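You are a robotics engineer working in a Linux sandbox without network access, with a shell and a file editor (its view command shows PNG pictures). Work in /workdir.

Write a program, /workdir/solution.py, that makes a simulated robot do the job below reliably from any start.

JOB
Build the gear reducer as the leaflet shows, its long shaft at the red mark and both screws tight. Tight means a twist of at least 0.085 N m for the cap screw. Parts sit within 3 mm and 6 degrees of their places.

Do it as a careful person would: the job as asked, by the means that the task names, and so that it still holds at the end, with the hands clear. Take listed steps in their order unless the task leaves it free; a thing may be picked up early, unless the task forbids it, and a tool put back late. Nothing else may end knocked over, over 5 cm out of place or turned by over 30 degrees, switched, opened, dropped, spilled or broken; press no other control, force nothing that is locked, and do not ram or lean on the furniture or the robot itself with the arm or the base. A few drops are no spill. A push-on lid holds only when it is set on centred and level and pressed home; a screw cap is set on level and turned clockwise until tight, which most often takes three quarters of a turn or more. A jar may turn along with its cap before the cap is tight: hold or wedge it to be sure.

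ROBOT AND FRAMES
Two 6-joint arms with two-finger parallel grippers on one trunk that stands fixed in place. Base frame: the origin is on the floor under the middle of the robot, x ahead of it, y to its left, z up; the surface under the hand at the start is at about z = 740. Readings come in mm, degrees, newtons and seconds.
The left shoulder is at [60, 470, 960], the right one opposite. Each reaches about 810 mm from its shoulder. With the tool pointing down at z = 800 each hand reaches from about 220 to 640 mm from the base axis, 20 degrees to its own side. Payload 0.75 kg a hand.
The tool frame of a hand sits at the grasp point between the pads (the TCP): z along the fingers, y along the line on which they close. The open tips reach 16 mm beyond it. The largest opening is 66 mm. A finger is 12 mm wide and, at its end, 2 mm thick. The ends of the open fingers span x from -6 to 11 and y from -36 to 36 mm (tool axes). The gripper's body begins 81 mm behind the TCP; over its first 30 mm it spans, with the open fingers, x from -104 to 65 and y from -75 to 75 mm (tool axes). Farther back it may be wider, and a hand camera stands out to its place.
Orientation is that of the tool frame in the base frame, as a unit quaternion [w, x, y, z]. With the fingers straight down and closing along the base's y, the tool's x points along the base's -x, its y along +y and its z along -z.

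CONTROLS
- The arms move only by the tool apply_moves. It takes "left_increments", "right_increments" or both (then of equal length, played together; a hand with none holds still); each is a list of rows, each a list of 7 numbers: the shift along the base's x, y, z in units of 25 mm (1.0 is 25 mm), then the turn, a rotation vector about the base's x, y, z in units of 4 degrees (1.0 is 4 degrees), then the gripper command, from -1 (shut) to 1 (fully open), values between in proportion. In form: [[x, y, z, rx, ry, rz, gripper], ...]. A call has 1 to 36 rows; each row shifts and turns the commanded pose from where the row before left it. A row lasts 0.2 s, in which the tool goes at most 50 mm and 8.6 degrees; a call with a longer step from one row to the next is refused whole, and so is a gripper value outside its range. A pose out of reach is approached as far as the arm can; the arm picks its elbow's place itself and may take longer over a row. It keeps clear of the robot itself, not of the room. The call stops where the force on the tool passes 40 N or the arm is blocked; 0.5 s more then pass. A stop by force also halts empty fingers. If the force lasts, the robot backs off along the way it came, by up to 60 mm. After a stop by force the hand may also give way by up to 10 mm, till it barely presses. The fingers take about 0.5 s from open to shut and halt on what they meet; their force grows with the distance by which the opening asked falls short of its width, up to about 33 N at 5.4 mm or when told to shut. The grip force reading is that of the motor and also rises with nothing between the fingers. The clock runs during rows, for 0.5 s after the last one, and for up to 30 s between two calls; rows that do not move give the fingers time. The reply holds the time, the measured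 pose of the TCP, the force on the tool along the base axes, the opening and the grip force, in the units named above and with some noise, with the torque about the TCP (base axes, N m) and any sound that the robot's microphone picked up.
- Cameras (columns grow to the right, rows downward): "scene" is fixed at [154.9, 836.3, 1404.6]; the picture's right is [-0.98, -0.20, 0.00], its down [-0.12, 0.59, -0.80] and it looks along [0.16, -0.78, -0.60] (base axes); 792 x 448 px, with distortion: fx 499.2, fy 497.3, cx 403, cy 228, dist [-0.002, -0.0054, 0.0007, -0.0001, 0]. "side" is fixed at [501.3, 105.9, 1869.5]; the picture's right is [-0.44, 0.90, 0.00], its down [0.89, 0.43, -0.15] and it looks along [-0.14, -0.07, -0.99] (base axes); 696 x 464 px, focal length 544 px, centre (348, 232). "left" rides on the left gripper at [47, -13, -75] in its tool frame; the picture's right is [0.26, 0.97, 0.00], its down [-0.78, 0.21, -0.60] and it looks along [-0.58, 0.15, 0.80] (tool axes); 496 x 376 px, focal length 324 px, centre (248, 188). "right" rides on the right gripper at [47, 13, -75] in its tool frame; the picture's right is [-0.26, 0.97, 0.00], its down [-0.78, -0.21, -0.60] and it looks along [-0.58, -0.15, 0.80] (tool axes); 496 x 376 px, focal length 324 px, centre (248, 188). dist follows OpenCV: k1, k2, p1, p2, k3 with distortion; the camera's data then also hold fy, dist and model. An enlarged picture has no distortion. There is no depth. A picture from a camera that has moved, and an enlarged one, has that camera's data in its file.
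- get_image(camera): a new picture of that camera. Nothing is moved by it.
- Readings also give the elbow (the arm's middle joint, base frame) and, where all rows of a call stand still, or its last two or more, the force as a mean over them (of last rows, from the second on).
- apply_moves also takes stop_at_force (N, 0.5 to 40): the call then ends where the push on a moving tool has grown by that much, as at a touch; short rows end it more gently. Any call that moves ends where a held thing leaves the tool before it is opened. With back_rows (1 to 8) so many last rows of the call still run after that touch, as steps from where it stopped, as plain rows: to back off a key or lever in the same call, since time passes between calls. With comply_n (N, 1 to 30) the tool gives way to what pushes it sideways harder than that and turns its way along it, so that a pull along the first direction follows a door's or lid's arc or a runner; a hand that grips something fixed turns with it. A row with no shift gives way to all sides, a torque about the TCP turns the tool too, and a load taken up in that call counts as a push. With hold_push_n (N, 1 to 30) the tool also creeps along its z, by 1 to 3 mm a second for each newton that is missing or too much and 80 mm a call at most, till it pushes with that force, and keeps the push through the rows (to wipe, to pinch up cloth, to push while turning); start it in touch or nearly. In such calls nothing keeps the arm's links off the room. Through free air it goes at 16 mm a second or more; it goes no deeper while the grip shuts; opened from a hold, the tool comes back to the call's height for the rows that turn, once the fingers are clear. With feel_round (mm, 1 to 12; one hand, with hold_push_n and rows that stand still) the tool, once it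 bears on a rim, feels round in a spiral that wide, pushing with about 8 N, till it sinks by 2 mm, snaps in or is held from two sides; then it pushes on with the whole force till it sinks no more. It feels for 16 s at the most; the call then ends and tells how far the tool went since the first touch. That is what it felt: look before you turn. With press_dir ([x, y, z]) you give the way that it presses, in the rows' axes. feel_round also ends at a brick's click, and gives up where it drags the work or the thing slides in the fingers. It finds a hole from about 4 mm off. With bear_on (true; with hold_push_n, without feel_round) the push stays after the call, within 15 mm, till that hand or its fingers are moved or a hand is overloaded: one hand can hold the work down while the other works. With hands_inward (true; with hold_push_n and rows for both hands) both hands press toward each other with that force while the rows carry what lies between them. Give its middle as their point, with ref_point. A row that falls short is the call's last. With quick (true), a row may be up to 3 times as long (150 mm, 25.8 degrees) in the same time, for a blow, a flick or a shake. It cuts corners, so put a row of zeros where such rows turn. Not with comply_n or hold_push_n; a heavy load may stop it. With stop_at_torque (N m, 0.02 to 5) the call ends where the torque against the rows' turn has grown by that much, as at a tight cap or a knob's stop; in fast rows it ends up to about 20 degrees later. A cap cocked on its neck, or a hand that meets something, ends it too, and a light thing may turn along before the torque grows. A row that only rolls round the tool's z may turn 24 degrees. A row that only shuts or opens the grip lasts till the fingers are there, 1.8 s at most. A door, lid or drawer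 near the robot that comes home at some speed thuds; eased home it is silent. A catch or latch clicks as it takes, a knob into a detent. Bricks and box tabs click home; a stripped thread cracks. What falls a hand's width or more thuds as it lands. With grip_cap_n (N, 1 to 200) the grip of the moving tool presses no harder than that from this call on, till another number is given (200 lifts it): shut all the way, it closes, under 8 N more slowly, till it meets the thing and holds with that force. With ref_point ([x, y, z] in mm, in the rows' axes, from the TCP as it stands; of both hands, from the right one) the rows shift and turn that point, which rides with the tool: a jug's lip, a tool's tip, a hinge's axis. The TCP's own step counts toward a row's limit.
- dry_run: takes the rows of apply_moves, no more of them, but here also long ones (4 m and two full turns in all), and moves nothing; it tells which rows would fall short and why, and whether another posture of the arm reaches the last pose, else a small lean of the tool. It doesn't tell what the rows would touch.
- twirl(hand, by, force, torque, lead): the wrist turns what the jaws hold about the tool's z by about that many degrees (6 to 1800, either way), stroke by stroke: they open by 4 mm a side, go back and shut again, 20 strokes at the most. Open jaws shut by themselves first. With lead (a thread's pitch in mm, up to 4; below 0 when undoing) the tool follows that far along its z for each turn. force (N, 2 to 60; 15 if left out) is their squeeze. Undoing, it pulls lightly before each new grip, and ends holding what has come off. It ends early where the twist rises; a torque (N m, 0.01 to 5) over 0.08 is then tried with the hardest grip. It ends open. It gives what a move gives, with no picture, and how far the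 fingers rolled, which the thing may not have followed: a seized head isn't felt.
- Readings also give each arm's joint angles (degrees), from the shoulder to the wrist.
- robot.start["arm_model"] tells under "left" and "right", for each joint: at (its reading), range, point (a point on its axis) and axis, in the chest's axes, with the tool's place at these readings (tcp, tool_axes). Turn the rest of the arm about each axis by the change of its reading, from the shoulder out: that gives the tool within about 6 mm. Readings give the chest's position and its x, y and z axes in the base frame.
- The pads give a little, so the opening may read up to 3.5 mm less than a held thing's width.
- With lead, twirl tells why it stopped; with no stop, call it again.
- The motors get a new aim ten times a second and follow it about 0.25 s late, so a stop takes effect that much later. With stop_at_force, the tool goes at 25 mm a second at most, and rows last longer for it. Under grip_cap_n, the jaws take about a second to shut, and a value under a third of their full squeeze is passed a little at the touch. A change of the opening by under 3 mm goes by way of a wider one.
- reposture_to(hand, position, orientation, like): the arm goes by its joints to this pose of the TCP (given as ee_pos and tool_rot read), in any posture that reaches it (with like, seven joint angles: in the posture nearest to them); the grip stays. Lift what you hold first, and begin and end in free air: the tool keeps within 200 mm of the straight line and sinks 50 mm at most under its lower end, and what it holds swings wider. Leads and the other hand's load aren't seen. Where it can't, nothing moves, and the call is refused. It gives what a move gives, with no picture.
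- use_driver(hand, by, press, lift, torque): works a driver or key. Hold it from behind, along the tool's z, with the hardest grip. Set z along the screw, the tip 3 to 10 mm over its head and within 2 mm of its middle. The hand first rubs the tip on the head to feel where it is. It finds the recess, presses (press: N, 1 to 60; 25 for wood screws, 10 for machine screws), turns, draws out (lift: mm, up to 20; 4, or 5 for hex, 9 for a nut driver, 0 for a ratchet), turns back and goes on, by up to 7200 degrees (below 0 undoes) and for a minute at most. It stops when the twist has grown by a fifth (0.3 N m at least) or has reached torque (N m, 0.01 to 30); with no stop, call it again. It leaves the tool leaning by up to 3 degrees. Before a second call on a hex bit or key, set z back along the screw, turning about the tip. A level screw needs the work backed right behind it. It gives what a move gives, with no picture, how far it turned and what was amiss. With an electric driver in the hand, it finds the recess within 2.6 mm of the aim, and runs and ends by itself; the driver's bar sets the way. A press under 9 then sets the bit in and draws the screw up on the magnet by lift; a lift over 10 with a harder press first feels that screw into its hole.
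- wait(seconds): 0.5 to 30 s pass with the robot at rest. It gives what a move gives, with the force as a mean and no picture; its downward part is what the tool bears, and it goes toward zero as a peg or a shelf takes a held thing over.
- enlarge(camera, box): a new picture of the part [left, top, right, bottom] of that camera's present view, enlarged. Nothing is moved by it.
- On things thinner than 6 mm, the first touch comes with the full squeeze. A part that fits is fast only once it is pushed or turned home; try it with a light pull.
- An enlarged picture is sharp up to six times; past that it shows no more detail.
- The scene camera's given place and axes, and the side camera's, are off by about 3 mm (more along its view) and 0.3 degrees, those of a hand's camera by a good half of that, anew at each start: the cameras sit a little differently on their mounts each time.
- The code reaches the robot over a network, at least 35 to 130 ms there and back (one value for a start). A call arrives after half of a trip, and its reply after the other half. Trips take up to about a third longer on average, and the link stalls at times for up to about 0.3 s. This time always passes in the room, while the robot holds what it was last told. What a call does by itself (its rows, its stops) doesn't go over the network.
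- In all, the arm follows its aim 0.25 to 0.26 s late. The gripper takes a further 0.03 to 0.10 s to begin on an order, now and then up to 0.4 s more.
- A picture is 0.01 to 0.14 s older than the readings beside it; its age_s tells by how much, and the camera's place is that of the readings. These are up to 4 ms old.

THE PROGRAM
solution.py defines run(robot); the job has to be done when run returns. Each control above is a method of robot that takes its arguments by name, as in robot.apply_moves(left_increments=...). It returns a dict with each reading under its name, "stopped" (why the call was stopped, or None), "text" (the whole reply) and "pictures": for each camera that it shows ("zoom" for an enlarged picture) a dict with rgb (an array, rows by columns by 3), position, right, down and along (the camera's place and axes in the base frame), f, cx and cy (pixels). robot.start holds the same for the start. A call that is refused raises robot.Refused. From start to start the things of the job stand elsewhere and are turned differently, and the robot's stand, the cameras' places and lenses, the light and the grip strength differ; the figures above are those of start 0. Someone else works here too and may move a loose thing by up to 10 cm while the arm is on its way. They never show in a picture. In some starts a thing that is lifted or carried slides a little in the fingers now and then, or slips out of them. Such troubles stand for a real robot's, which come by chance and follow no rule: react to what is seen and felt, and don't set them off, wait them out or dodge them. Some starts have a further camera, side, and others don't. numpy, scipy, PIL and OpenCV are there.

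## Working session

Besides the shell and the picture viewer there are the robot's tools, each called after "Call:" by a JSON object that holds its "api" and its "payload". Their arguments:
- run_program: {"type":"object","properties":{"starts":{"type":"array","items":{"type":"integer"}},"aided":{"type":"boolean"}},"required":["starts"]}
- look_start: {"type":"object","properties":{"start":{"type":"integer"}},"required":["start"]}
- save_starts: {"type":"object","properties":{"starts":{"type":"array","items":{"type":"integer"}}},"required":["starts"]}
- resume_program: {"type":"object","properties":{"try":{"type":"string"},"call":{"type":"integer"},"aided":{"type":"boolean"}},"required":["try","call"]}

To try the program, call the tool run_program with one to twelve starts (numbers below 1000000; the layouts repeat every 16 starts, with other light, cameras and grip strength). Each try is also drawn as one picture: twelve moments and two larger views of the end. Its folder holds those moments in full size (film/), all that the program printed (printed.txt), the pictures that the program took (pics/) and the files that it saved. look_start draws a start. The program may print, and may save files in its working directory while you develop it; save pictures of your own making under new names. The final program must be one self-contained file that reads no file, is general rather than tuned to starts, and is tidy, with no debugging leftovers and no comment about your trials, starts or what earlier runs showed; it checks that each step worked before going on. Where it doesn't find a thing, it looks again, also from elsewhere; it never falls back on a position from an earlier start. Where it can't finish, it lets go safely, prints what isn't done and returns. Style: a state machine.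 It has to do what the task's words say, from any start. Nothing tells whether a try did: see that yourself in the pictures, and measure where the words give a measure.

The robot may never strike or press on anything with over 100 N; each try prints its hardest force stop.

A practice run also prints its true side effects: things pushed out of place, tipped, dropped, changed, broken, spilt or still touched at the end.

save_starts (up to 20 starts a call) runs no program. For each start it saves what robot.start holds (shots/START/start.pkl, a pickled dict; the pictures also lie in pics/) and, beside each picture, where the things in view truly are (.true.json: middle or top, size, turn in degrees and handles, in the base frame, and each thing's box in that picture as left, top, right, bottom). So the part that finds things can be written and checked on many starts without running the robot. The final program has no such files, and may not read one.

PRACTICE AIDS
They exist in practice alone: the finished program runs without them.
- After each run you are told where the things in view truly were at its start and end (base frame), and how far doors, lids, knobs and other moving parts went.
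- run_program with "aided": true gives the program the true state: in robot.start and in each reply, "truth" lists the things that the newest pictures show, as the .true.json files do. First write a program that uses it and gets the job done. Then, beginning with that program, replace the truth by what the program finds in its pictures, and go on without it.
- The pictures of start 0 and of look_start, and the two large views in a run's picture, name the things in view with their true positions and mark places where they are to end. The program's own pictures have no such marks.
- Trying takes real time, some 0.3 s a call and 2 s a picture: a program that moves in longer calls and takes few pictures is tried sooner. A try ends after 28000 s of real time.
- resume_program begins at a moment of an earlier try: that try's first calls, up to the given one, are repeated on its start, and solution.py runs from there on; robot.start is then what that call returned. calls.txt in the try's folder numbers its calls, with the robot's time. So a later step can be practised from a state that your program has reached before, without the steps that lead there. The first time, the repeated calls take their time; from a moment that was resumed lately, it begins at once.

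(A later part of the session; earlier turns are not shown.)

```bash
cd /workdir; wc -l src/*; cat dev/mk.sh; cat dev/t_full.py; cat src/80_job.py
```

```text
   166 src/10_geometry.py
    42 src/15_dev.py
   197 src/20_arm.py
   262 src/30_edges.py
   311 src/40_shapes.py
   173 src/50_bench.py
   338 src/55_finding.py
   318 src/60_plan.py
   189 src/70_fitting.py
   424 src/80_job.py
  2420 total
#!/bin/bash
# usage: dev/mk.sh test_file [max src number]   -> solution.py = src + test
cd /workdir; python3 - "$@" <<'P'
import sys,glob
parts=[open(f).read() for f in sorted(glob.glob('src/*.py'))]
if len(sys.argv)>1: parts+=[open(f).read() for f in sys.argv[1:]]
open('solution.py','w').write(''.join(parts))
P
python3 -m py_compile solution.py

DROPS = {208: ((0, 3, 6, 9), "blue bearing long small"), 210: ((0, 3, 6, 13, 14, 15, 18), "bridge screw hand"), 217: ((1, 4, 7, 10, 2, 5, 8), "green short large stepped")}
def dev_setup(job, n):
    plan, first, recover, lift_out, give_up = job.plan, [True], job.recover, job.lift_out, job.give_up
    keep, names = DROPS.get(n, (None, "")); names = names.split()
    def wrapped():
        if first and keep:
            job.steps = [job.steps[k] for k in keep]
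            if n == 217: job.steps[3].catches = job.steps[3].catches[:2]
        first.clear()
        if job.robot.t > 2300: return job.finish
        return plan()
    def limited():
        if job.robot.t > 2300 or job.setbacks > 6: return skip
        return recover()
    def skip():
        give_up()
        if not keep or job.robot.t > 2300 or job.arm.load: return job.finish
        job.undone.append(job.step); job.lost_at = None; return job.step_done()
    def dropping():
        state = lift_out(); arm = job.arm; name = arm.load.name.split()[0]
        if name in names:
            names.remove(name); arm.lift(35, 10); d = job.reducer.pose[:2, 3] - arm.tool()[:2, 3]; arm.line(shift(*(40 * d / norm(d))) @ arm.tool()); say("DROP", name, arm.held().pose[:3, 3]); arm.set_grip(arm.load.width + 8); arm.set_grip(0)
        return state
    for f, name in ((wrapped, "plan"), (limited, "recover"), (skip, "give_up"), (dropping, "lift_out")):
        f.__name__ = name; setattr(job, name, f)


# ---------------------------------------------------------------- the job, as a state machine

SETBACKS_PER_STEP = 14
JAMS_PER_GRIP = 4
TIGHT = 0.095  # N m; a little more than the job asks
STROKE_OPENING = 19.0


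def spread_out(arm, tools, count):
    """Some of the tool poses that differ much in the arm's posture, in the order of a short tour."""
    postures = arm.joints(tools) * [2, 2, 2, 1, 1, 0.6]
    apart = norm(postures[:, None] - postures, axis=2)
    chosen = [tools[:, 2, 3].argmax()]
    while len(chosen) < min(count, len(tools)):
        chosen.append(apart[:, chosen].min(1).argmax())
    tour = [chosen.pop(0)]
    while chosen:
        tour.append(chosen.pop(apart[tour[-1], chosen].argmin()))
    return tools[tour]


class Job:
    """Each state is a method that does one thing, checks it and returns the next state. A setback leads to recover."""

    def __init__(self, robot):
        self.robot, self.bench = robot, Bench(robot)
        self.reducer = self.bench.reducer
        self.steps = leaflet()  # those that are still to be done
        self.undone = []        # those that were passed over
        self.arm = self.bench.arms[0]
        self.leg = self.turn = self.placed = self.felt = self.strokes = None
        self.trouble = self.lost_at = None
        self.calibrated = False
        self.setbacks = self.jams = 0

    def run(self):
        state = self.find_base
        while state:
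            say("--", state.__name__, self.arm.side[0], self.steps and self.step.shape.name, "t", self.robot.t, "call", self.robot.calls)  #dev
            try:
                state = state()
            except (Setback, self.robot.Refused, ValueError) as trouble:
                if isinstance(trouble, ValueError): say(traceback.format_exc())  #dev
                state = self.after(trouble, self.recover)

    def after(self, trouble, state):
        """Counts a setback; the state is the one to go on with, unless there have been too many."""
        say("!!!!", repr(trouble))  #dev
        self.trouble = trouble
        self.setbacks += 1
        return state if self.setbacks <= SETBACKS_PER_STEP else self.give_up

    @property
    def step(self):
        return self.steps[0]

    def missing(self):
        """The shapes that are still needed and whose place isn't known."""
        needed = Counter(step.shape for step in self.steps if isinstance(step, Step))
        needed.subtract([thing.shape for thing in self.bench.things] + [self.arm.load])
        if not len(self.bench.area):
            stands = [shape for shape in (RACK, TOOL_BLOCK) if not self.bench.all_of(shape)]
            return [shape for shape in +needed if shape.paint != "odd"] + stands
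        return list(+needed)

    def goal(self):
        """The pose in which the load is to be seated."""
        return self.step.pose(self.reducer) @ spin(self.turn)

    def step_done(self):
        self.steps.pop(0)
        self.setbacks = self.jams = 0
        return self.plan

    # ---- getting to know the bench

    def find_base(self):
        bench = self.bench

        def missing():
            return [] if self.reducer in bench.things else [BASE]

        for arm in bench.arms:
            if arm not in bench.fingers:
                bench.measure_fingers(arm, self.robot.start["pictures"][arm.side])
            if missing():
                notice(bench, arm, missing)
        search(bench, missing, np.array([450.0, 0.0]))
        if missing():
            raise Setback("the base is nowhere to be seen")
        return self.calibrate

    def calibrate(self):
        """Looks at the base from several sides with each arm, to learn where the hands truly are."""
        bench, sightings, left_over = self.bench, [], np.inf
        for number, arm in enumerate(bench.arms):
            bench.make_way_for(arm)
            tools = bench.viewpoints(arm, self.reducer.pose[:3, 3] + [0, 0, 30], (250, 320, 400), (-10, 5, 20, 35),
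                                     (-40, -20, 0, 20, 40), (-15, 0, 15), 40)
            seen = 0
            for tool in spread_out(arm, tools[tools[:, 2, 3] > bench.table + 170], 6):
                bench.travel(arm, tool)
                view = bench.look(arm, surroundings(self.reducer, 10 if seen > 1 else 45))
                match = fit(view, BASE, self.reducer.pose @ spin(np.arange(-6, 7, 3)), LOOSELY, 20 if seen > 1 else 60)
                for _ in range(2):
                    match = fit(view, BASE, match.pose, LOOSELY)
                if match.quality > 0.55:
                    sightings.append((number, arm.joints(view.tool), inv(view.T) @ match.pose, match.weights([0.12] * 3 + [0.6] * 3)))
                    left_over, seen = bench.calibrate(sightings), seen + 1
                say("  calib", match.quality, match.count, left_over, show("calib", view, (BASE, match.pose, ())))  #dev
            if seen < 4 or left_over > 1.2:
                for other in bench.arms:
                    other.errors[:6] = other.errors[12:] = 0
                bench.things, bench.table = [], TABLE
                raise Setback("the pictures of the base don't agree")
        say("  errors", *[arm.errors for arm in bench.arms], bench.table, self.reducer.pose[:3, 3], yaw_of(self.reducer.pose))  #dev
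        self.calibrated = True
        return self.take_stock

    def take_stock(self):
        bench = self.bench
        search(bench, self.missing, self.lost_at)
        self.lost_at = None
        if not len(bench.area) and (not self.missing() or self.setbacks):
            bench.area = np.vstack([thing.pose[:2, 3] for thing in bench.things] + [surroundings(self.reducer, 0)[:, :2]])
        say("  stock", [shape.name for shape in self.missing()])  #dev
        if not len(bench.area) or self.step.shape in self.missing() and not bench.all_of(self.step.shape):
            raise Setback("not found: " + ", ".join(shape.name for shape in self.missing()))
        return self.plan

    # ---- fetching a part

    def plan(self):
        if not self.steps:
            return self.finish
        if isinstance(self.step, Tightening):
            return self.reach_screw
        if self.lost_at is not None or not len(self.bench.area) or not self.bench.all_of(self.step.shape):
            return self.take_stock
        self.leg = best_leg(self.bench, self.step)
        if not self.leg:
            raise Lost(self.step.shape, self.bench.all_of(self.step.shape)[0].pose[:3, 3], "can't be reached")
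        say("===== leg", self.step.shape.name, self.leg.arm.side, self.leg.cost, "pitch", self.leg.pitch, self.leg.heading, self.leg.thing.pose[:3, 3], self.leg.spot is not None and self.leg.spot[:2, 3])  #dev
        self.arm, self.jams = self.leg.arm, 0
        return self.approach

    def approach(self):
        """Goes over the thing and looks whether it is still there."""
        bench, arm, leg, thing = self.bench, self.arm, self.leg, self.leg.thing
        shape, before = thing.shape, thing.pose
        bench.make_way_for(arm)
        arm.grip = min(shape.width + 2 * GAP, MAX_OPENING)
        bench.travel(arm, shift(z=overhang(thing) + 25) @ leg.tool())
        inspect(bench, arm, thing)
        turned = yaw_of(inv(before) @ thing.pose)
        turned -= wrap(turned, shape.grips) if is_upright(before) else 0
        leg.heading -= turned
        if norm(to_twist(inv(before) @ thing.pose @ spin(-turned)) * [1, 1, 0.3, 1, 1, 1]) > 8:
            return self.after("the %s has moved" % shape.name, self.plan)
        return self.grasp

    def grasp(self):
        bench, arm, thing, tool = self.bench, self.arm, self.leg.thing, self.leg.tool()
        shape = thing.shape
        above = shift(z=overhang(thing) + 8) @ tool
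        if norm(above[:3, 3] - arm.tool()[:3, 3]) > 40:
            bench.travel(arm, shift(z=17) @ above)
        bench.mishaps.append(tool)  # until the thing is caught
        arm.settle(above, 2.5)
        arm.line(tool, 10)
        arm.settle(tool, 1.2)
        miss = to_twist(inv(tool) @ arm.tool())  #dev
        arm.set_grip(0)
        say("  grasp", miss, arm.opening())  #dev
        bench.things.remove(thing)
        if not shape.width - 4.5 < arm.opening() < shape.width + 2:
            arm.set_grip(shape.width + 2 * GAP)
            arm.lift(overhang(thing) + 10, 6)
            raise Lost(shape, thing.pose[:3, 3], "wasn't caught")
        bench.mishaps.pop()
        arm.load, arm.in_hand = shape, squared(shape, inv(arm.tool()) @ thing.pose)
        off = inv(self.step.pose(self.reducer)) @ thing.pose
        if shape.on_shaft and norm(off[:2, 3]) < 5 and tilt_of(off) < 6 and off[2, 3] < self.step.entry + 3 and self.setbacks < 5:
            self.turn, self.leg.spot = yaw_of(off), None
            return self.insert
        return self.lift_out

    def lift_out(self):
        """Lifts the load clear of what it stands in or beside."""
        arm, foot = self.arm, self.arm.held().pose[:3, 3]
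        clear, place = self.bench.support(foot + [0, 0, 200]), self.step.pose(self.reducer)[:3, 3]
        if norm((foot - place)[:2]) < 15:
            clear = max(clear, place[2] + self.step.entry)
        if arm.lift(12, 4) or arm.lift(max(clear - foot[2], 18), 10):
            raise Setback("the %s doesn't come up" % arm.load.name)
        return self.present if self.leg.spot is None else self.set_down

    def set_down(self):
        """Puts the load on a free part of the table, to take it again with another grip or hand."""
        bench, arm, shape = self.bench, self.arm, self.arm.load
        for _ in range(4):
            P = aim_at_table(bench, arm, self.leg.spot)
            if P is None:
                raise Setback("there is no room for the " + shape.name)
            bench.travel(arm, shift(z=60) @ P @ inv(arm.in_hand))
            sight_load(bench, arm)
            notice(bench, arm, self.missing)
            if room_at(bench, shape, P[:3, 3]) > 10 and np.isfinite(strain(arm, P @ inv(arm.in_hand), 0)):
                break
            self.leg.spot = None
        arm.line(shift(z=14) @ P @ inv(arm.in_hand), 10)
        sight_load(bench, arm)
        arm.touch_down(P @ inv(arm.in_hand))
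        thing = self.let_go()
        say("  stood", to_twist(inv(P) @ thing.pose))  #dev
        thing.pose = upright([*thing.pose[:2, 3], bench.table], yaw_of(thing.pose)) if is_upright(P) else P
        bench.things.append(thing)
        inspect(bench, arm, thing)
        return self.plan

    def let_go(self):
        """Opens the fingers and draws them off upward; gives the thing as it was held last."""
        arm, thing = self.arm, self.arm.held()
        arm.load = None
        arm.set_grip(thing.shape.width + 2 * RELEASE_GAP)
        arm.lift(8, 4)
        arm.grip = min(thing.shape.width + 2 * GAP, MAX_OPENING)
        arm.lift(overhang(thing) + 17, 10)
        return thing

    # ---- seating it

    def hover(self):
        step = self.step
        return shift(*step.offset(self.reducer, step.entry), step.entry + HOVER) @ self.goal() @ inv(self.arm.in_hand)

    def entrance(self):
        return self.goal()[:3, 3] + [0, 0, self.step.entry]

    def present(self):
        """Brings the load high over the reducer, and looks whether that still stands where it did."""
        bench, arm = self.bench, self.arm
        self.turn = aim_at_place(bench, arm, self.step)
        if self.turn is None:
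            return self.set_aside
        mates = self.step.mates(self.reducer.shape)
        bench.travel(arm, vantage(bench, arm, self.hover(), self.entrance(), mates))
        sight_load(bench, arm)
        looker = arm if sight_base(bench, arm, self.entrance(), wide=True) else find_reducer(bench, arm)
        for mate in mates:
            sight_part(bench, looker, mate, self.entrance())
        return self.line_up

    def line_up(self):
        bench, arm = self.bench, self.arm
        self.turn = aim_at_place(bench, arm, self.step)
        if self.turn is None:
            return self.set_aside
        bench.make_way_for(arm)
        bench.travel(arm, self.hover())
        sight_load(bench, arm)
        sight_base(bench, arm, self.entrance())
        if self.step.shape in (BEARING, SCREW) or isinstance(self.step.shape, Shaft):
            sight_part(bench, arm, self.step.mates(self.reducer.shape)[0], self.entrance())
        return self.insert

    def insert(self):
        bench, arm = self.bench, self.arm
        fitting = Fitting(bench, arm, self.step, self.goal())
        fitting.run()
        sight_load(bench, arm)
        say("  inserted", fitting.where())  #dev
        if not fitting.is_past(self.step.hold + 0.5):
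            raise Jam("the %s hangs %.0f mm above its place" % (arm.load.name, fitting.height()))
        self.felt = fitting.height() < self.step.play + 1
        return self.release

    def release(self):
        self.placed = self.let_go()
        return self.check

    def check(self):
        """Looks whether the thing sits in its place; if it doesn't, it counts as a loose thing again."""
        bench, thing, mates = self.bench, self.placed, self.step.mates(self.reducer.shape)
        if thing.shape.bore:  # the shaft has turned along with the gear
            mates[0].pose = upright(mates[0].pose[:3, 3], yaw_of(inv(self.reducer.pose) @ thing.pose))
        if check_seated(bench, self.arm, self.step, thing, self.felt):
            self.reducer.shape.seat(thing, inv(self.reducer.pose) @ thing.pose, self.step.place[2, 3])
            self.reducer.shape.things.append(thing)
            return self.step_done()
        bench.things.append(thing)
        for mate in mates:
            sight_part(bench, self.arm, mate, self.entrance())
        raise Setback("the %s doesn't sit in its place" % thing.shape.name)

    def set_aside(self):
        """Gives up the present grip."""
        self.leg.spot = None
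        return self.after("the %s can't be seated with this grip" % self.arm.load.name, self.set_down)

    # ---- the screws

    def screw(self):
        return next(thing for thing in self.reducer.shape.things
                    if thing.shape is SCREW and abs(thing.pose[0, 3] - self.step.along) < 30)

    def on_head(self, height, heading):
        """The tool on the screw's head, or that far above."""
        head = carry(self.reducer.pose @ self.screw().pose, [[0, 0, SCREW.pinch]])[0]
        return hand_pose(head + np.multiply.outer(height, [0, 0, 1]), heading, self.strokes.pitch)

    def reach_screw(self):
        bench, screw = self.bench, self.screw()
        screw.pose[:2, 3] = self.step.along, 0
        head = carry(self.reducer.pose @ screw.pose, [[0, 0, SCREW.pinch]])[0]
        self.strokes = stroke_plan(bench, head)
        if not self.strokes:
            raise Setback("no hand reaches the screw")
        self.arm, first = self.strokes.arm, self.strokes.first
        say("===== strokes", self.arm.side, self.strokes.pitch, first, self.strokes.last)  #dev
        bench.make_way_for(self.arm)
        self.arm.grip = STROKE_OPENING
        bench.travel(self.arm, vantage(bench, self.arm, self.on_head(0, first), head))
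        if not sight_base(bench, self.arm, head, wide=True):
            find_reducer(bench, self.arm)
        bench.make_way_for(self.arm)
        self.arm.grip = STROKE_OPENING
        bench.travel(self.arm, self.on_head(15, first))
        sight_part(bench, self.arm, screw, head)
        self.arm.line(self.on_head(3, first), 7)
        return self.stroke

    def stroke(self):
        """Turns the screw by its head as far as the wrist goes, or till the twist has grown to that of a tight screw."""
        arm, screw, step, strokes = self.arm, self.screw(), self.step, self.strokes
        sight_part(self.bench, arm, screw, arm.tool()[:3, 3])
        arm.settle(self.on_head(0.5, strokes.first), 1.2)
        arm.set_grip(0)
        if arm.opening() < SCREW.width - 3:
            raise Setback("the screw's head wasn't caught")
        headings, standing_out = np.linspace(strokes.first, strokes.last, 14), max(screw.pose[2, 3] - SCREW_SEAT, 0)
        tools = self.on_head(-np.minimum((strokes.first - headings) / 360, standing_out), headings)
        stopped = arm.follow(arm.joints(tools[1:]), 45, 15, free=False, quick=True, stop_at_torque=TIGHT)
        reached = headings.mean() + wrap(yaw_of(arm.tool() @ pose(DOWN)) - headings.mean())
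        step.turned += strokes.first - reached
        step.beyond += (strokes.first - strokes.last) * (standing_out < 2.2)
        step.stops += bool(stopped and "torque" in stopped and (standing_out < 3.5 or step.turned > 360 * THREAD))
        say("  stroke", standing_out, step.turned, strokes.first - reached, arm.opening(), arm.force(), arm.reply[arm.side + "_moment"], stopped)  #dev
        arm.set_grip(STROKE_OPENING)
        if step.is_tight() or step.turned > 360 * (THREAD + 5):
            return self.leave_screw
        arm.follow(arm.joints(self.on_head(1.5, np.linspace(reached, strokes.first, 14)[1:])), 45, 15, quick=True)
        return self.stroke

    def leave_screw(self):
        self.arm.lift(25, 8)
        self.screw().pose[:2, 3] = self.step.along, 0
        if not self.step.is_tight():
            self.undone.append(self.step)
        return self.step_done()

    # ---- trouble, and the end

    def recover(self):
        """Gets the hand clear, and goes on with the load if there is one."""
        arm, trouble = self.arm, self.trouble
        if isinstance(trouble, Lost):
            self.lost_at = trouble.point
        if not self.calibrated:
            return self.find_base
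        if not isinstance(trouble, Lost):
            self.bench.mishaps.append(arm.tool())
        if not arm.load:
            if arm.grip < 1:
                arm.set_grip(arm.opening() + 2 * GAP)
            arm.lift(40, 6)
            if isinstance(trouble, Slip) and norm((trouble.point - self.step.pose(self.reducer)[:3, 3])[:2]) < 30:
                self.placed, self.felt, self.lost_at = Thing(self.step.shape, self.step.pose(self.reducer)), False, None
                return self.check
            return self.plan
        if not isinstance(trouble, Jam):
            arm.lift(30, 6)
            return self.present if self.leg.spot is None and self.setbacks % 3 else self.set_aside
        arm.lift(6, 3, free=False)
        arm.lift(max(self.hover()[2, 3] - arm.tool()[2, 3], 10), 7)
        self.jams += 1
        return self.present if self.jams < JAMS_PER_GRIP else self.set_aside

    def give_up(self):
        print("Giving up:", self.trouble)
        if self.steps and isinstance(self.step, Tightening):
            self.undone.append(self.step)
            self.step_done()
            return self.recover
        try:
            if self.arm.load:
                self.leg.spot = None
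                self.arm.lift(100, 7)
                self.set_down()
        except (Setback, self.robot.Refused) as trouble:
            print("While letting go:", trouble)
        return self.finish

    def finish(self):
        for arm in self.bench.arms:
            try:
                if not arm.load:
                    arm.set_grip(max(arm.grip, arm.opening() + 2 * GAP))
                self.bench.park(arm)
            except (Setback, self.robot.Refused) as trouble:
                print("While drawing back:", trouble)
        if self.undone or self.steps:
            return print("Not done:", (self.undone + self.steps)[0], "and", len(self.undone + self.steps) - 1, "more")  #dev
            print("Not done:", "; ".join(map(str, self.undone + self.steps)))
        else:
            print("The reducer is built and both screws are tight.")


def run(robot):
    robot = Counted(robot)  #dev
    return dev_run(Job(robot))  #dev
    Job(robot).run()
```

```bash
cd /workdir; cat src/70_fitting.py
```

```text
# ---------------------------------------------------------------- fitting a held thing into its place

DIPS = 12  # at one catch


class Fitting:
    """Takes what the arm holds down to its place, the pose P, past the catches of the step.

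    Each of the ways past a catch (seek, corner, swing, mesh) tells whether it worked."""

    def __init__(self, bench, arm, step, P):
        self.bench, self.arm, self.step, self.P = bench, arm, step, P
        self.offset = np.zeros(2)  # of the mouth that it goes for
        self.trim = np.zeros(2)    # what seeking has added to that
        self.landed = np.zeros(2)  # where, counted from the mouth, the last dip came down

    def miss(self):
        """How far the held thing is from its place."""
        return self.arm.held().pose[:3, 3] - self.P[:3, 3]

    def where(self): return np.r_[turn_of(self.arm.held().pose @ inv(self.P)), self.miss() - [*self.offset, 0]]  #dev
    def height(self):
        return self.miss()[2]

    def is_past(self, level):
        return self.height() < level - (np.clip(0.3 * level, 2.1, 3.5) if self.step.pushes else 1.6)

    def goes_past(self, level):
        """Whether the thing has passed the catch; where that is in doubt, it is pushed a little farther."""
        if self.step.pushes and self.height() < level - 1 and not self.is_past(level):
            self.move(max(level - 8, -3), 2)
            say("     more", self.where(), self.arm.force())  #dev
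        return self.is_past(level)

    def tool_at(self, height):
        return shift(*(self.offset + self.trim), height) @ self.P @ inv(self.arm.in_hand)

    def follow(self, tools, speed, turn):
        if self.arm.follow(self.arm.joints(tools), speed, turn, free=False):
            raise Jam("the %s was stopped on its way in" % self.step.shape.name)

    def move(self, height, speed):
        self.follow(self.arm.straight(self.tool_at(height)), speed, 7)

    def check_grip(self):
        sight_load(self.bench, self.arm)
        if tilt_of(self.arm.held().pose) > 10:
            raise Jam("the %s has swivelled in the fingers" % self.step.shape.name)

    def dip(self, level, attempt=0):
        """Comes down on the catch from just above; tells whether the thing went past."""
        if self.height() > self.step.entry + HOVER / 2:
            self.arm.line(self.tool_at(level + 5), 7)
            self.arm.settle(self.tool_at(level + 2.5), 0.8)
        elif attempt or self.height() > level + 6:
            if attempt:
                self.move(level + 4.5, 4)
            if attempt % 3 == 2 or attempt and self.step.shape is SCREW:
                self.check_grip()
            self.move(level + 3, 6)
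        before = self.miss()
        was = self.where()  #dev
        self.move(level - 4.5 - min(attempt, 1), 2)
        self.landed = (0.65 * before + 0.35 * self.miss())[:2] - self.offset
        say("   dip", attempt, level, self.trim, was, self.where(), self.arm.force())  #dev
        return self.goes_past(level)

    def seek(self, level, capture):
        """Dips at one spot after another, each time where the mouth most likely is."""
        spots = capture * np.column_stack(grid(np.linspace(-3, 3, 25), np.linspace(-3, 3, 25)))
        chance, drifts = np.exp(-0.5 * (norm(spots, axis=1) / capture) ** 2), []
        for attempt in range(DIPS):
            if self.dip(level, attempt):
                return True
            drifts.append(self.landed - self.trim)
            chance *= 1 - 0.8 * np.exp(-(norm(spots - self.landed, axis=1) / capture) ** 2)
            self.trim = np.clip(spots[chance.argmax()] - np.sum(drifts[-4:], 0) / (len(drifts[-4:]) + 0.5), -7, 7)
        return False

    def way_by_corner(self, corner, stages):
        """Tool poses by stage: how far the flange's corner goes outward, its height, and the tilt and the turn about it."""
        outward = self.P[:3, :2] @ np.sign(corner)
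        axis, tip = np.cross([0, 0, 1], outward) / norm(outward), carry(self.P, [[*corner, 0]])[0]
        return np.array([pose(p=reach * outward + [0, 0, height]) @ about(tip, from_twist(np.r_[tilt * axis + [0, 0, turn], 0, 0, 0]))
                         for reach, height, tilt, turn in stages]) @ self.tool_at(0)

    def corners_to_try(self, tilt):
        """Those away from the arm, as it sags that way when it is pressed; at the end of its reach, those to its sides."""
        away = unit(self.arm.bearing(self.P[:3, 3]))
        corners = sorted(self.step.shape.corners, key=lambda corner: -away @ self.P[:2, :2] @ np.sign(corner))
        reached = self.arm.ease(self.way_by_corner(corners[0], [(4, 0, tilt, 0)]))[0] > -3
        return [corners[k] for k in ((0, 0, 1, 0) if reached else (1, 2, 1, 2))]

    def corner(self, level, tilt):
        """Dips a corner of the flange into the pocket, pushes it against two walls and wriggles the rest in."""
        arm = self.arm
        for attempt in range(4):
            corner = self.corners_to_try(tilt)[attempt]
            above, *onward = self.way_by_corner(corner, [(-3.5, level + 4, tilt, 0), (-3.5, 0.5, tilt, 0), (2, 0, tilt, 0)])
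            arm.line(above, 7, turn=3)
            arm.line(above, 7, turn=3)
            for tool in onward:
                self.follow(tool[None], 2.5, 1.5)
                say("   corner", attempt, to_twist(inv(tool @ arm.in_hand) @ arm.held().pose), arm.force())  #dev
            push = -arm.force() @ self.P[:3, :2] @ np.sign(corner) / np.sqrt(2)
            reach = 2 + np.clip((15 - push) / 4, 0, 3)
            wriggle = [(reach, 0, tilt, 0), (reach, -1, 2, 2), (reach, -1.5, 1, -2), (reach, -2.5, 0, 0)]
            self.follow(self.way_by_corner(corner, wriggle), 2.5, 1.5)
            sight_load(self.bench, arm)
            say("   cornered", push, reach, self.where(), arm.force())  #dev
            if 2.5 < tilt_of(arm.held().pose) < 12 and self.height() < level + 2:
                self.follow(self.way_by_corner(corner, [(reach - 1, -2.5, 0, 0)]), 2.5, 1.5)
                sight_load(self.bench, arm)
                say("   levelled", self.where(), arm.force())  #dev
            if self.is_past(level) and tilt_of(arm.held().pose) < 2.5:
                self.move(-1, 3)
                return True
            if tilt_of(arm.held().pose) > 10:
                return False
            self.move(level + 10, 4)
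            sight_base(self.bench, arm, self.P[:3, 3])
            self.P = self.bench.reducer.pose @ self.step.place @ spin(180 * round(yaw_of(inv(self.bench.reducer.pose @ self.step.place) @ self.P) / 180))
        return False

    def room_to_turn(self, level):
        """How far the hand can swing round the thing, clockwise (negative) and the other way."""
        ends = []
        for turns in np.outer([-1, 1], np.arange(0, 76, 5.0)):
            tools = about(self.P[:3, 3], spin(turns)) @ self.tool_at(level)
            room = self.bench.clearance(tools, hand_points(self.step.shape.width, False), 10)
            fine = (self.arm.ease(tools) > 0) & (room > min(3, room[0] - 0.5))
            ends.append(turns[max(np.argmin(np.r_[fine, False]) - 1, 0)])
        return ends

    def swing(self, level, angle):
        """Turns the thing to and fro while it bears lightly on the flats, farther each time, till it drops over them."""
        if self.dip(level):
            return True
        for attempt, wanted in enumerate(angle * np.array([1, -2, 4, -8, 8, -8, 8])):
            turn = np.clip(wanted, *self.room_to_turn(level))
            axis = self.P[:3, 3] + [*(self.offset + self.trim), 0]
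            self.follow(about(axis, spin(np.linspace(0, turn, 9)[1:])) @ self.tool_at(level - 3.5), 10, 4)
            self.P = self.P @ spin(turn)
            say("   swung", turn, self.where(), self.arm.force())  #dev
            if self.goes_past(level):
                return True
            if attempt:
                self.trim = 1.5 * unit(137.0 * attempt) * (attempt > 1)
                if self.dip(level, attempt):
                    return True
        return False

    def mesh(self, level, angle):
        """Turns the gear, with its shaft, till its teeth stand over the gaps of its partner's."""
        reducer, shape = self.bench.reducer, self.step.shape
        partner = reducer.shape.partner(self.step)
        gap = shape.period / 2 - yaw_of(partner.pose) * shape.period / partner.shape.period
        gap += np.degrees(((inv(reducer.pose) @ self.arm.held().pose)[1, 3] - partner.pose[1, 3]) / shape.radius)
        meshing = self.P @ spin(wrap(gap - yaw_of(inv(reducer.pose) @ self.P), shape.period))
        self.offset, self.trim = self.miss()[:2], 1.5 * reducer.pose[:2, 0]
        for attempt, turn in enumerate(angle * np.array([0, 1, -1, 2, -2, 0.5, -0.5, 1.5, -1.5, 0])):
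            if self.height() < level + 2:
                self.move(level + 3, 4)
            self.P = meshing @ spin(turn)
            if self.dip(level, attempt):
                self.trim = np.zeros(2)
                return True
        return False

    def push_home(self):
        stalls = 0
        while self.height() > self.step.play and stalls < self.step.pushes:
            before = self.height()
            self.move(max(before - 9, -2) - 1.5 * stalls, 4)
            say("   down", self.where(), self.arm.force())  #dev
            if self.height() > max(before - 1.5, self.step.play):
                stalls += 1
                self.check_grip()

    def run(self):
        for level, cure, size in self.step.catches:
            self.offset = self.step.offset(self.bench.reducer, level)
            if not self.is_past(level) and not getattr(self, cure)(level, size):
                return
            if self.step.shape is SCREW:
                self.check_grip()
        self.push_home()
```

```bash
cd /workdir; cat src/60_plan.py
```

```text
# ---------------------------------------------------------------- the leaflet's steps, and how to hold things for them

class Step:
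    """A shape's place on the base, and the catches at which it may hang on its way down.

    A catch is a level, the method of Fitting that gets past it, and the size of that method's steps."""

    def __init__(self, shape, along, level, catches, play=2.5, pushes=3, slop=2.8, yaw=0.0):
        self.shape, self.along, self.place = shape, along, upright([along, 0, level], yaw)
        self.catches = [(height - level, cure, size) for height, cure, size in catches]
        self.entry = self.catches[0][0]
        self.hold = min(height for height, cure, _ in self.catches if cure != "mesh")  # past this, it is safe to let go
        self.play = play      # it is let go at most this far above its place,
        self.pushes = pushes  # or after so many pushes that get it no farther,
        self.slop = slop      # and must then be seen at most this far above or below

    def __str__(self):
        return "seating a %s, %+.0f mm along the base" % (self.shape.name, self.along)

    def mouths(self, assembly, height):
        """What it has to go into or over at that height above its place."""
        return [assembly.mouth(along, self.place[2, 3] + height) for along in (Base.seats if self.shape is BAR else [self.along])]

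    def mates(self, assembly):
        """The seated things that it has to fit."""
        return [thing for _, thing in self.mouths(assembly, self.entry) + [(None, assembly.partner(self))] if thing]

    def pose(self, reducer):
        """The pose in which it is to be seated; a gear's bore has to match its shaft."""
        return reducer.pose @ self.place @ spin(yaw_of(self.mates(reducer.shape)[0].pose) if self.shape.bore else 0.0)

    def offset(self, reducer, height):
        """How far the mouths at that height lie off its place."""
        middle = np.mean([point for point, _ in self.mouths(reducer.shape, height)], 0)
        return reducer.pose[:2, :2] @ (middle[:2] - self.place[:2, 3])


class Tightening:
    def __init__(self, along):
        self.shape, self.along = SCREW, along
        self.turned = 0.0  # degrees so far
        self.beyond = 0.0  # degrees since the head was first seen down on the bar
        self.stops = 0     # strokes that have ended at the twist of a tight screw

    def is_tight(self):
        """Where slanting fingers hide the twist, they have at last to slip round a head that is down."""
        return self.stops >= 2 or self.beyond > 900 and self.turned > 360 * THREAD

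    def __str__(self):
        return "tightening the screw %+.0f mm along the base" % self.along


def leaflet():
    first, middle, last = Base.seats
    housings = list(zip((BLUE_HOUSING, GREEN_HOUSING, BLUE_HOUSING), Base.seats))
    foot, lower, upper, posts, top = 24.0, 43.0, 65.0, Base.height, Base.height + BAR.height
    long, short, flats = (foot + LONG_SHAFT.height, "seek", 2), (foot + SHORT_SHAFT.height, "seek", 2), (foot + 64.5, "swing", 8)
    teeth, lip = Gear.disc + 0.5, (long[0] - BAR.height, "seek", 2)
    return ([Step(shape, x, Base.plate, [(18.8, "corner", 6)], play=2.2, slop=1.7, yaw=90) for shape, x in housings]
            + [Step(BEARING, x, 28.4, [(Base.plate + shape.height, "seek", 0.8)], play=3, pushes=0, slop=2.2) for shape, x in housings]
            + [Step(shape, x, foot, [(40, "seek", 1.5)], slop=5)
               for shape, x in zip((LONG_SHAFT, SHORT_SHAFT, STEPPED_SHAFT), Base.seats)]
            + [Step(SMALL_GEAR, first, lower, [long, short, flats]),
               Step(LARGE_GEAR, middle, lower, [short, flats, (lower + teeth, "mesh", 2)]),
               Step(SMALL_GEAR, middle, upper, [short, flats]),
               Step(LARGE_GEAR, last, upper, [short, flats, (upper + teeth, "mesh", 2)]),
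               Step(BAR, 0, posts, [long, lip, short], slop=3.5)]
            + [Step(SCREW, x, SCREW_SEAT + THREAD, [(top, "seek", 1.2), (posts, "seek", 1.5)], play=3.5, pushes=1, slop=5)
               for x in Base.posts]
            + [Tightening(x) for x in Base.posts]
            + [Step(WHEEL, first, 108, [(long[0] - 2, "swing", 35)], pushes=4)])


SCREW_SEAT = Base.height + BAR.height - SCREW.shank  # the level of a tight screw's tip
THREAD = 6.5  # how far a screw stands out when it rests on the start of its thread
PITCHES, HEADINGS = np.arange(-35, 91, 5.0), np.arange(0, 360, 10.0)
GAP, RELEASE_GAP = 7.0, 4.0  # between each open finger and the thing
HOVER = 18.0  # how far over the first catch a held thing is lined up
MARGINAL = 25.0  # what it adds to the strain of a pose that it lies at the very end of the reach or the room
HAND_OVER = 3.0  # what setting a thing down and taking it again adds to the strain of a plan


def hand_on(shape, T, heading, pitch):
    """The tool on a thing at T; the heading counts from the thing's own turn."""
    point = carry(T, [[0, 0, shape.pinch]])[0]
    lean = np.clip((PLATFORM[0] + 75 - point[0]) / 2, 0, 14) if shape is BAR else 0.0  # away from the robot's stand
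    return pinching(point, rot(1, lean) @ T[:3, :3] @ hand_pose(0, heading, pitch)[..., :3, :3])


def squared(shape, in_hand):
    """A pose in the tool frame, after the closing fingers have set the thing square and in their middle."""
    point, axis = carry(in_hand, [[0, 0, shape.pinch]])[0], in_hand[:3, 2]
    return shift(y=-point[1]) @ about(point, from_twist(np.r_[np.degrees(np.cross(axis, axis * [1, 0, 1])), 0, 0, 0])) @ in_hand


def overhang(thing):
    """How far a thing rises above the point at which it is gripped."""
    return surroundings(thing, 0)[:, 2].max() - carry(thing.pose, [[0, 0, thing.shape.pinch]])[0, 2]


def every_grip(shape, T):
    """The tool poses on a thing at T, by pitch (rows) and heading."""
    pitch, heading = np.meshgrid(PITCHES, HEADINGS, indexing="ij")
    return hand_on(shape, T, heading, pitch)


def strain(arm, tools, rise):
    """How awkward it is for the arm to be at the tool poses, and up to rise above them; infinite out of reach."""
    ease = np.minimum(arm.ease(tools), arm.ease(shift(z=rise) @ tools))
    turned = tools @ pose(DOWN)
    askew = wrap(yaw_of(turned) - arm.bearing(tools[..., :3, 3]))
    costs = (tilt_of(turned) / 25) ** 2 + (askew / 80) ** 2 + np.maximum(0, 2 - ease / 10) ** 2 + MARGINAL * (ease < 0)
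    return np.where(ease > -2.5, costs, np.inf)


def awkwardness(bench, arm, tools, rise, points, without=None):
    """The strain, and more where the points of the hand have little room or something has gone wrong before."""
    costs = strain(arm, tools, rise)
    for mishap in bench.mishaps:
        apart = to_twist((inv(mishap) @ tools).reshape(-1, 4, 4)) / [20, 20, 30, 25, 25, 25]
        costs += 3 * np.exp(-(apart ** 2).sum(1)).reshape(costs.shape)
    usable = np.isfinite(costs)
    room = bench.clearance(tools[usable], points, 9, without)
    costs[usable] += np.where(room < -1.5, np.inf, (3 - room / 3) ** 2 / 2 + MARGINAL * (room < 0.7))
    return costs


def taking(bench, arm, thing, without=None):
    """The awkwardness of every grip on a thing; the fingers have to close along a level line, and on its flats."""
    shape, tools = thing.shape, every_grip(thing.shape, thing.pose)
    usable = np.abs(tools[..., 2, 1]) < (0.25 if shape is BAR else 0.15)
    usable &= (HEADINGS % shape.grips == 0) | (not is_upright(thing.pose))
    costs = np.full(usable.shape, np.inf)
    costs[usable] = awkwardness(bench, arm, tools[usable], 35, hand_points(shape.width + 2 * GAP), without)
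    return costs + 6.0 * (PITCHES[:, None] > 60) * (shape is SCREW)  # its tip would be out of the camera's view


def putting(bench, arm, step, tools):
    """The awkwardness of tool poses at a step's place; their last axis goes once round it."""
    costs = awkwardness(bench, arm, tools, step.entry + HOVER, hand_points(step.shape.width + 2 * RELEASE_GAP, False))
    swing = int(max(size for _, _, size in step.catches) // 8)
    if isinstance(step.shape, Housing):  # it is tilted down on the side away from the arm
        costs += np.clip(6 - arm.ease(shift(*20 * unit(arm.bearing(step.pose(bench.reducer)[:3, 3]))) @ tools), 0, 16) / 2
    if step.shape is SCREW:  # it swivels easily in slanting fingers
        costs += (np.maximum(tilt_of(tools @ pose(DOWN)) - 25, 0) / 8) ** 2
    return costs + sum(2.0 * (np.roll(costs, k, -1) > MARGINAL) for k in range(-swing, swing + 1))


def setting_down(bench, arm, shape, tools, without=None):
    return awkwardness(bench, arm, tools, 35, hand_points(shape.width + 2 * GAP), without)


def pair(shape, take, put):
    """The best way to take and to put at one pitch: its cost, the pitch's row and the two headings' columns."""
    total = np.where((HEADINGS[:, None] - HEADINGS) % shape.fits == 0, take[:, :, None] + put[:, None, :], np.inf)
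    return (total.min(), *np.unravel_index(total.argmin(), total.shape))


def outside(spots, points):
    """How far, seen from above, the spots lie outside the hull of the points."""
    outline = ConvexHull(points[:, :2]).equations
    return (spots[..., :2] @ outline[:, :2].T + outline[:, 2]).max(-1)


def room_at(bench, shape, spots, without=None):
    return np.min([outside(spots, carry(T, solid.corners)) for T, solid in bench.bodies(without)], 0) - min(shape.radius, 45)


def free_spots(bench, shape, without=None):
    """Places on the table with room for the shape, and what the lack of more room costs at each."""
    spots = np.column_stack(grid(np.arange(200, 700, 25), np.arange(-600, 601, 25), [bench.table]))
    spots = spots[outside(spots, bench.area) < -min(shape.radius, 45) / 3]
    room = room_at(bench, shape, spots, without)
    return spots[room > 12], (np.maximum(0, 70 - room[room > 12]) / 30) ** 2


def likely_spots(spots, costs, count):
    """The cheapest spots that lie some way from each other."""
    chosen = []
    for k in np.argsort(costs)[:np.isfinite(costs).sum()]:
        if len(chosen) < count and all(norm(spots[k] - other) > 60 for other in chosen):
            chosen.append(spots[k])
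    return chosen


class Leg:
    """An arm takes a thing with a grip, to its place or, where there is a spot, to that spot on the table."""

    def __init__(self, cost, arm, thing, row, column, spot=None):
        self.cost, self.arm, self.thing, self.spot = cost, arm, thing, spot
        self.pitch, self.heading = PITCHES[row], HEADINGS[column]

    def tool(self):
        return hand_on(self.thing.shape, self.thing.pose, self.heading, self.pitch)


def legs_by_a_spot(bench, shape, thing, first, take, second, put):
    """Legs that bring the thing to where it can be taken again, by the second arm, and put in its place."""
    spots, costs = free_spots(bench, shape, thing)
    for arm, other_end in ((first, take), (second, put)):
        tools = hand_pose(spots[:, None] + [0, 0, shape.pinch], arm.bearing(spots)[:, None], PITCHES)
        costs = costs + (strain(arm, tools, 35) + other_end.min(1)).min(1)
    for spot in likely_spots(spots, costs, 3):
        down, up = (setting_down(bench, arm, shape, every_grip(shape, pose(p=spot)), thing) for arm in (first, second))
        for k in np.flatnonzero(HEADINGS < shape.fits):
            cost, row, column, _ = pair(shape, take, np.roll(down, -k, 1))
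            cost += pair(shape, np.roll(up, -k, 1), put)[0] + HAND_OVER * (2 if shape is SCREW else 1)
            yield Leg(cost, first, thing, row, column, upright(spot, HEADINGS[k]))


def laid(shape, spot):
    """The poses in which a rod may be laid on the spot."""
    return upright(spot, HEADINGS[::3]) @ shift(x=-shape.height / 2) @ shape.lies


def legs_to_turn(bench, thing, first, take, second, put):
    """Legs that lay a fallen rod down again, so that the second arm can take it from its upper end."""
    shape = thing.shape
    spots, costs = free_spots(bench, shape, thing)
    costs = costs + sum(strain(arm, hand_pose(spots, arm.bearing(spots), 0), 35) for arm in (first, second))
    put = np.where(PITCHES[:, None] < 50, np.minimum(put, 15), put)  # with such a grip it can be stood on the table
    for spot in likely_spots(spots, costs, 4):
        for P in laid(shape, spot):
            down, up = (taking(bench, arm, Thing(shape, P), thing) for arm in (first, second))
            cost, row, column, _ = pair(shape, take, down)
            yield Leg(cost + pair(shape, up, put)[0] + HAND_OVER, first, thing, row, column, P)


def best_leg(bench, step):
    """The next leg toward doing the step, or None; a thing that lies loose on the base is taken first."""
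    shape, footprint = step.shape, surroundings(bench.reducer, 0)
    things = [thing for thing in bench.all_of(shape) if outside(middle_of(thing), footprint) < 0] or bench.all_of(shape)
    puts = {arm: putting(bench, arm, step, every_grip(shape, step.pose(bench.reducer))) for arm in bench.arms}
    takes = {(arm, thing): taking(bench, arm, thing) for arm in bench.arms for thing in things}
    legs = []
    for (arm, thing), take in takes.items():
        cost, row, column, _ = pair(shape, take, puts[arm])
        legs.append(Leg(cost, arm, thing, row, column))
    first, thing = min(takes, key=lambda key: takes[key].min())
    second = min(puts, key=lambda arm: puts[arm].min())
    if shape is not BAR and takes[first, thing].min() + puts[second].min() + HAND_OVER < min(leg.cost for leg in legs):
        legs += legs_by_a_spot(bench, shape, thing, first, takes[first, thing], second, puts[second])
    if not is_upright(thing.pose) and min(leg.cost for leg in legs) > MARGINAL + 10:
        for arm in bench.arms:
            legs += legs_to_turn(bench, thing, first, takes[first, thing], arm, puts[arm] + HAND_OVER * (arm is not second))
    return min((leg for leg in legs if np.isfinite(leg.cost)), key=lambda leg: leg.cost, default=None)


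def aim_at_place(bench, arm, step):
    """The turn about the vertical with which the arm had best seat its load, or None if it can't."""
    costs = putting(bench, arm, step, step.pose(bench.reducer) @ spin(HEADINGS) @ inv(arm.in_hand))
    costs[HEADINGS % step.shape.fits > 0] = np.inf
    return HEADINGS[costs.argmin()] if np.isfinite(costs.min()) else None


def aim_at_table(bench, arm, spot=None):
    """The pose in which the arm had best set its load down, on the spot if it can; or None."""
    shape = arm.load
    spots, costs = free_spots(bench, shape)
    costs = costs + strain(arm, upright(spots[:, None], HEADINGS[::3]) @ inv(arm.in_hand), 35).min(1)
    choices = [upright(point, HEADINGS) for point in likely_spots(spots, costs, 4)]
    near = likely_spots(spots, norm(spots - arm.tool()[:3, 3], axis=1), 4)
    if shape.lies is not None:
        choices += [(laid(shape, point)[:, None] @ spin(HEADINGS)).reshape(-1, 4, 4) for point in near]
    if spot is not None:
        choices.insert(0, spot @ spin(HEADINGS[HEADINGS % shape.fits == 0]))
    for lean in (10, -10, 20, -20, 35, -35):  # from these it tips onto the table by itself
        T = from_twist(np.r_[lean * arm.in_hand[1, :3], 0, 0, 0])
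        lowest = surroundings(Thing(shape, T), 0)[:, 2].min()
        choices += [upright(point - [0, 0, lowest], HEADINGS) @ T for point in near]
    for poses in choices:
        poses = poses[np.abs((poses @ inv(arm.in_hand))[:, 2, 1]) < 0.3]
        costs = awkwardness(bench, arm, poses @ inv(arm.in_hand), 35, hand_points(shape.width + 2 * RELEASE_GAP, False))
        if np.isfinite(costs).any():
            return poses[costs.argmin()]
    return None


def vantage(bench, arm, tool, point, mates=()):
    """A pose near the tool's, with the load above all of the reducer, from which the mates and much round the point show."""
    reducer = bench.reducer
    ahead = np.r_[unit(yaw_of(tool @ pose(DOWN))), 0]
    lowest = carry(tool, bench.moving_points(arm))[:, 2].min()
    back, side, up = grid((0, 40, 80, 130, 190), (-100, -45, 0, 45, 100), max(bench.table + 135 - lowest, 0) + np.array([0, 30]))
    tools = pose(p=np.outer(-back, ahead) + np.outer(side, np.cross([0, 0, 1], ahead)) + np.outer(up, [0, 0, 1])) @ tool
    points = carry(reducer.pose, own_edges(reducer.shape, carry(inv(reducer.pose), [(tools[0] @ arm.lens())[:3, 3]])[0])[:, :3])
    weights = np.where(norm(points[:, :2] - point[:2], axis=1) < 80, 1.0, 0.4)
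    tops = [point if thing.shape is BAR else carry(reducer.pose @ thing.pose, [[0, 0, thing.shape.height]])[0] for thing in mates]
    scores = 20 * np.minimum(arm.ease(tools) - 2, 0) - np.hypot(back, side) / 3 - up / 3
    scores += 5 * (bench.clearance(tools, bench.moving_points(arm), 12) - 12)
    for k, option in enumerate(tools):
        view = bench.view_from(arm, option)
        load = Thing(arm.load, option @ arm.in_hand).bodies() if arm.load else []
        seen, *shown = (view.inside(view.pixels(some)) & unhidden(some, view.T[:3, 3], view.screens + load, margin)
                        for some, margin in [(points, 1)] + [(top - [[0, 0, 0], [0, 0, 15]], 7) for top in tops])
        scores[k] += min(weights[seen].sum(), 140) + 25 * np.sum(shown)
    return tools[scores.argmax()]


Strokes = namedtuple("Strokes", "arm pitch first last")  # each goes from the first heading to the last


def stroke_plan(bench, head):
    """The strokes with which a screw's head is best turned; None if no arm reaches it."""
    options = []
    for arm in bench.arms:
        for pitch in np.arange(0, 56, 5.0):
            headings = arm.bearing(head) + np.arange(-140, 141, 5.0)
            tools = hand_pose(head, headings, pitch)
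            ease = np.minimum(arm.ease(tools), arm.ease(shift(z=12) @ tools))
            ease[ease > 0] *= bench.clearance(tools[ease > 0], hand_points(SCREW.width + 2 * RELEASE_GAP, False), 5) > 2
            for margin in (0, 4, 8):
                ends = np.flatnonzero(np.diff(np.r_[0, ease > margin, 0])).reshape(-1, 2)
                options += [(headings[b - 1] - headings[a] - 1.5 * pitch + 10 * margin,
                             Strokes(arm, pitch, headings[b - 1], headings[a])) for a, b in ends if b - a > 4]
    return max(options, key=lambda option: option[0])[1] if options else None
```

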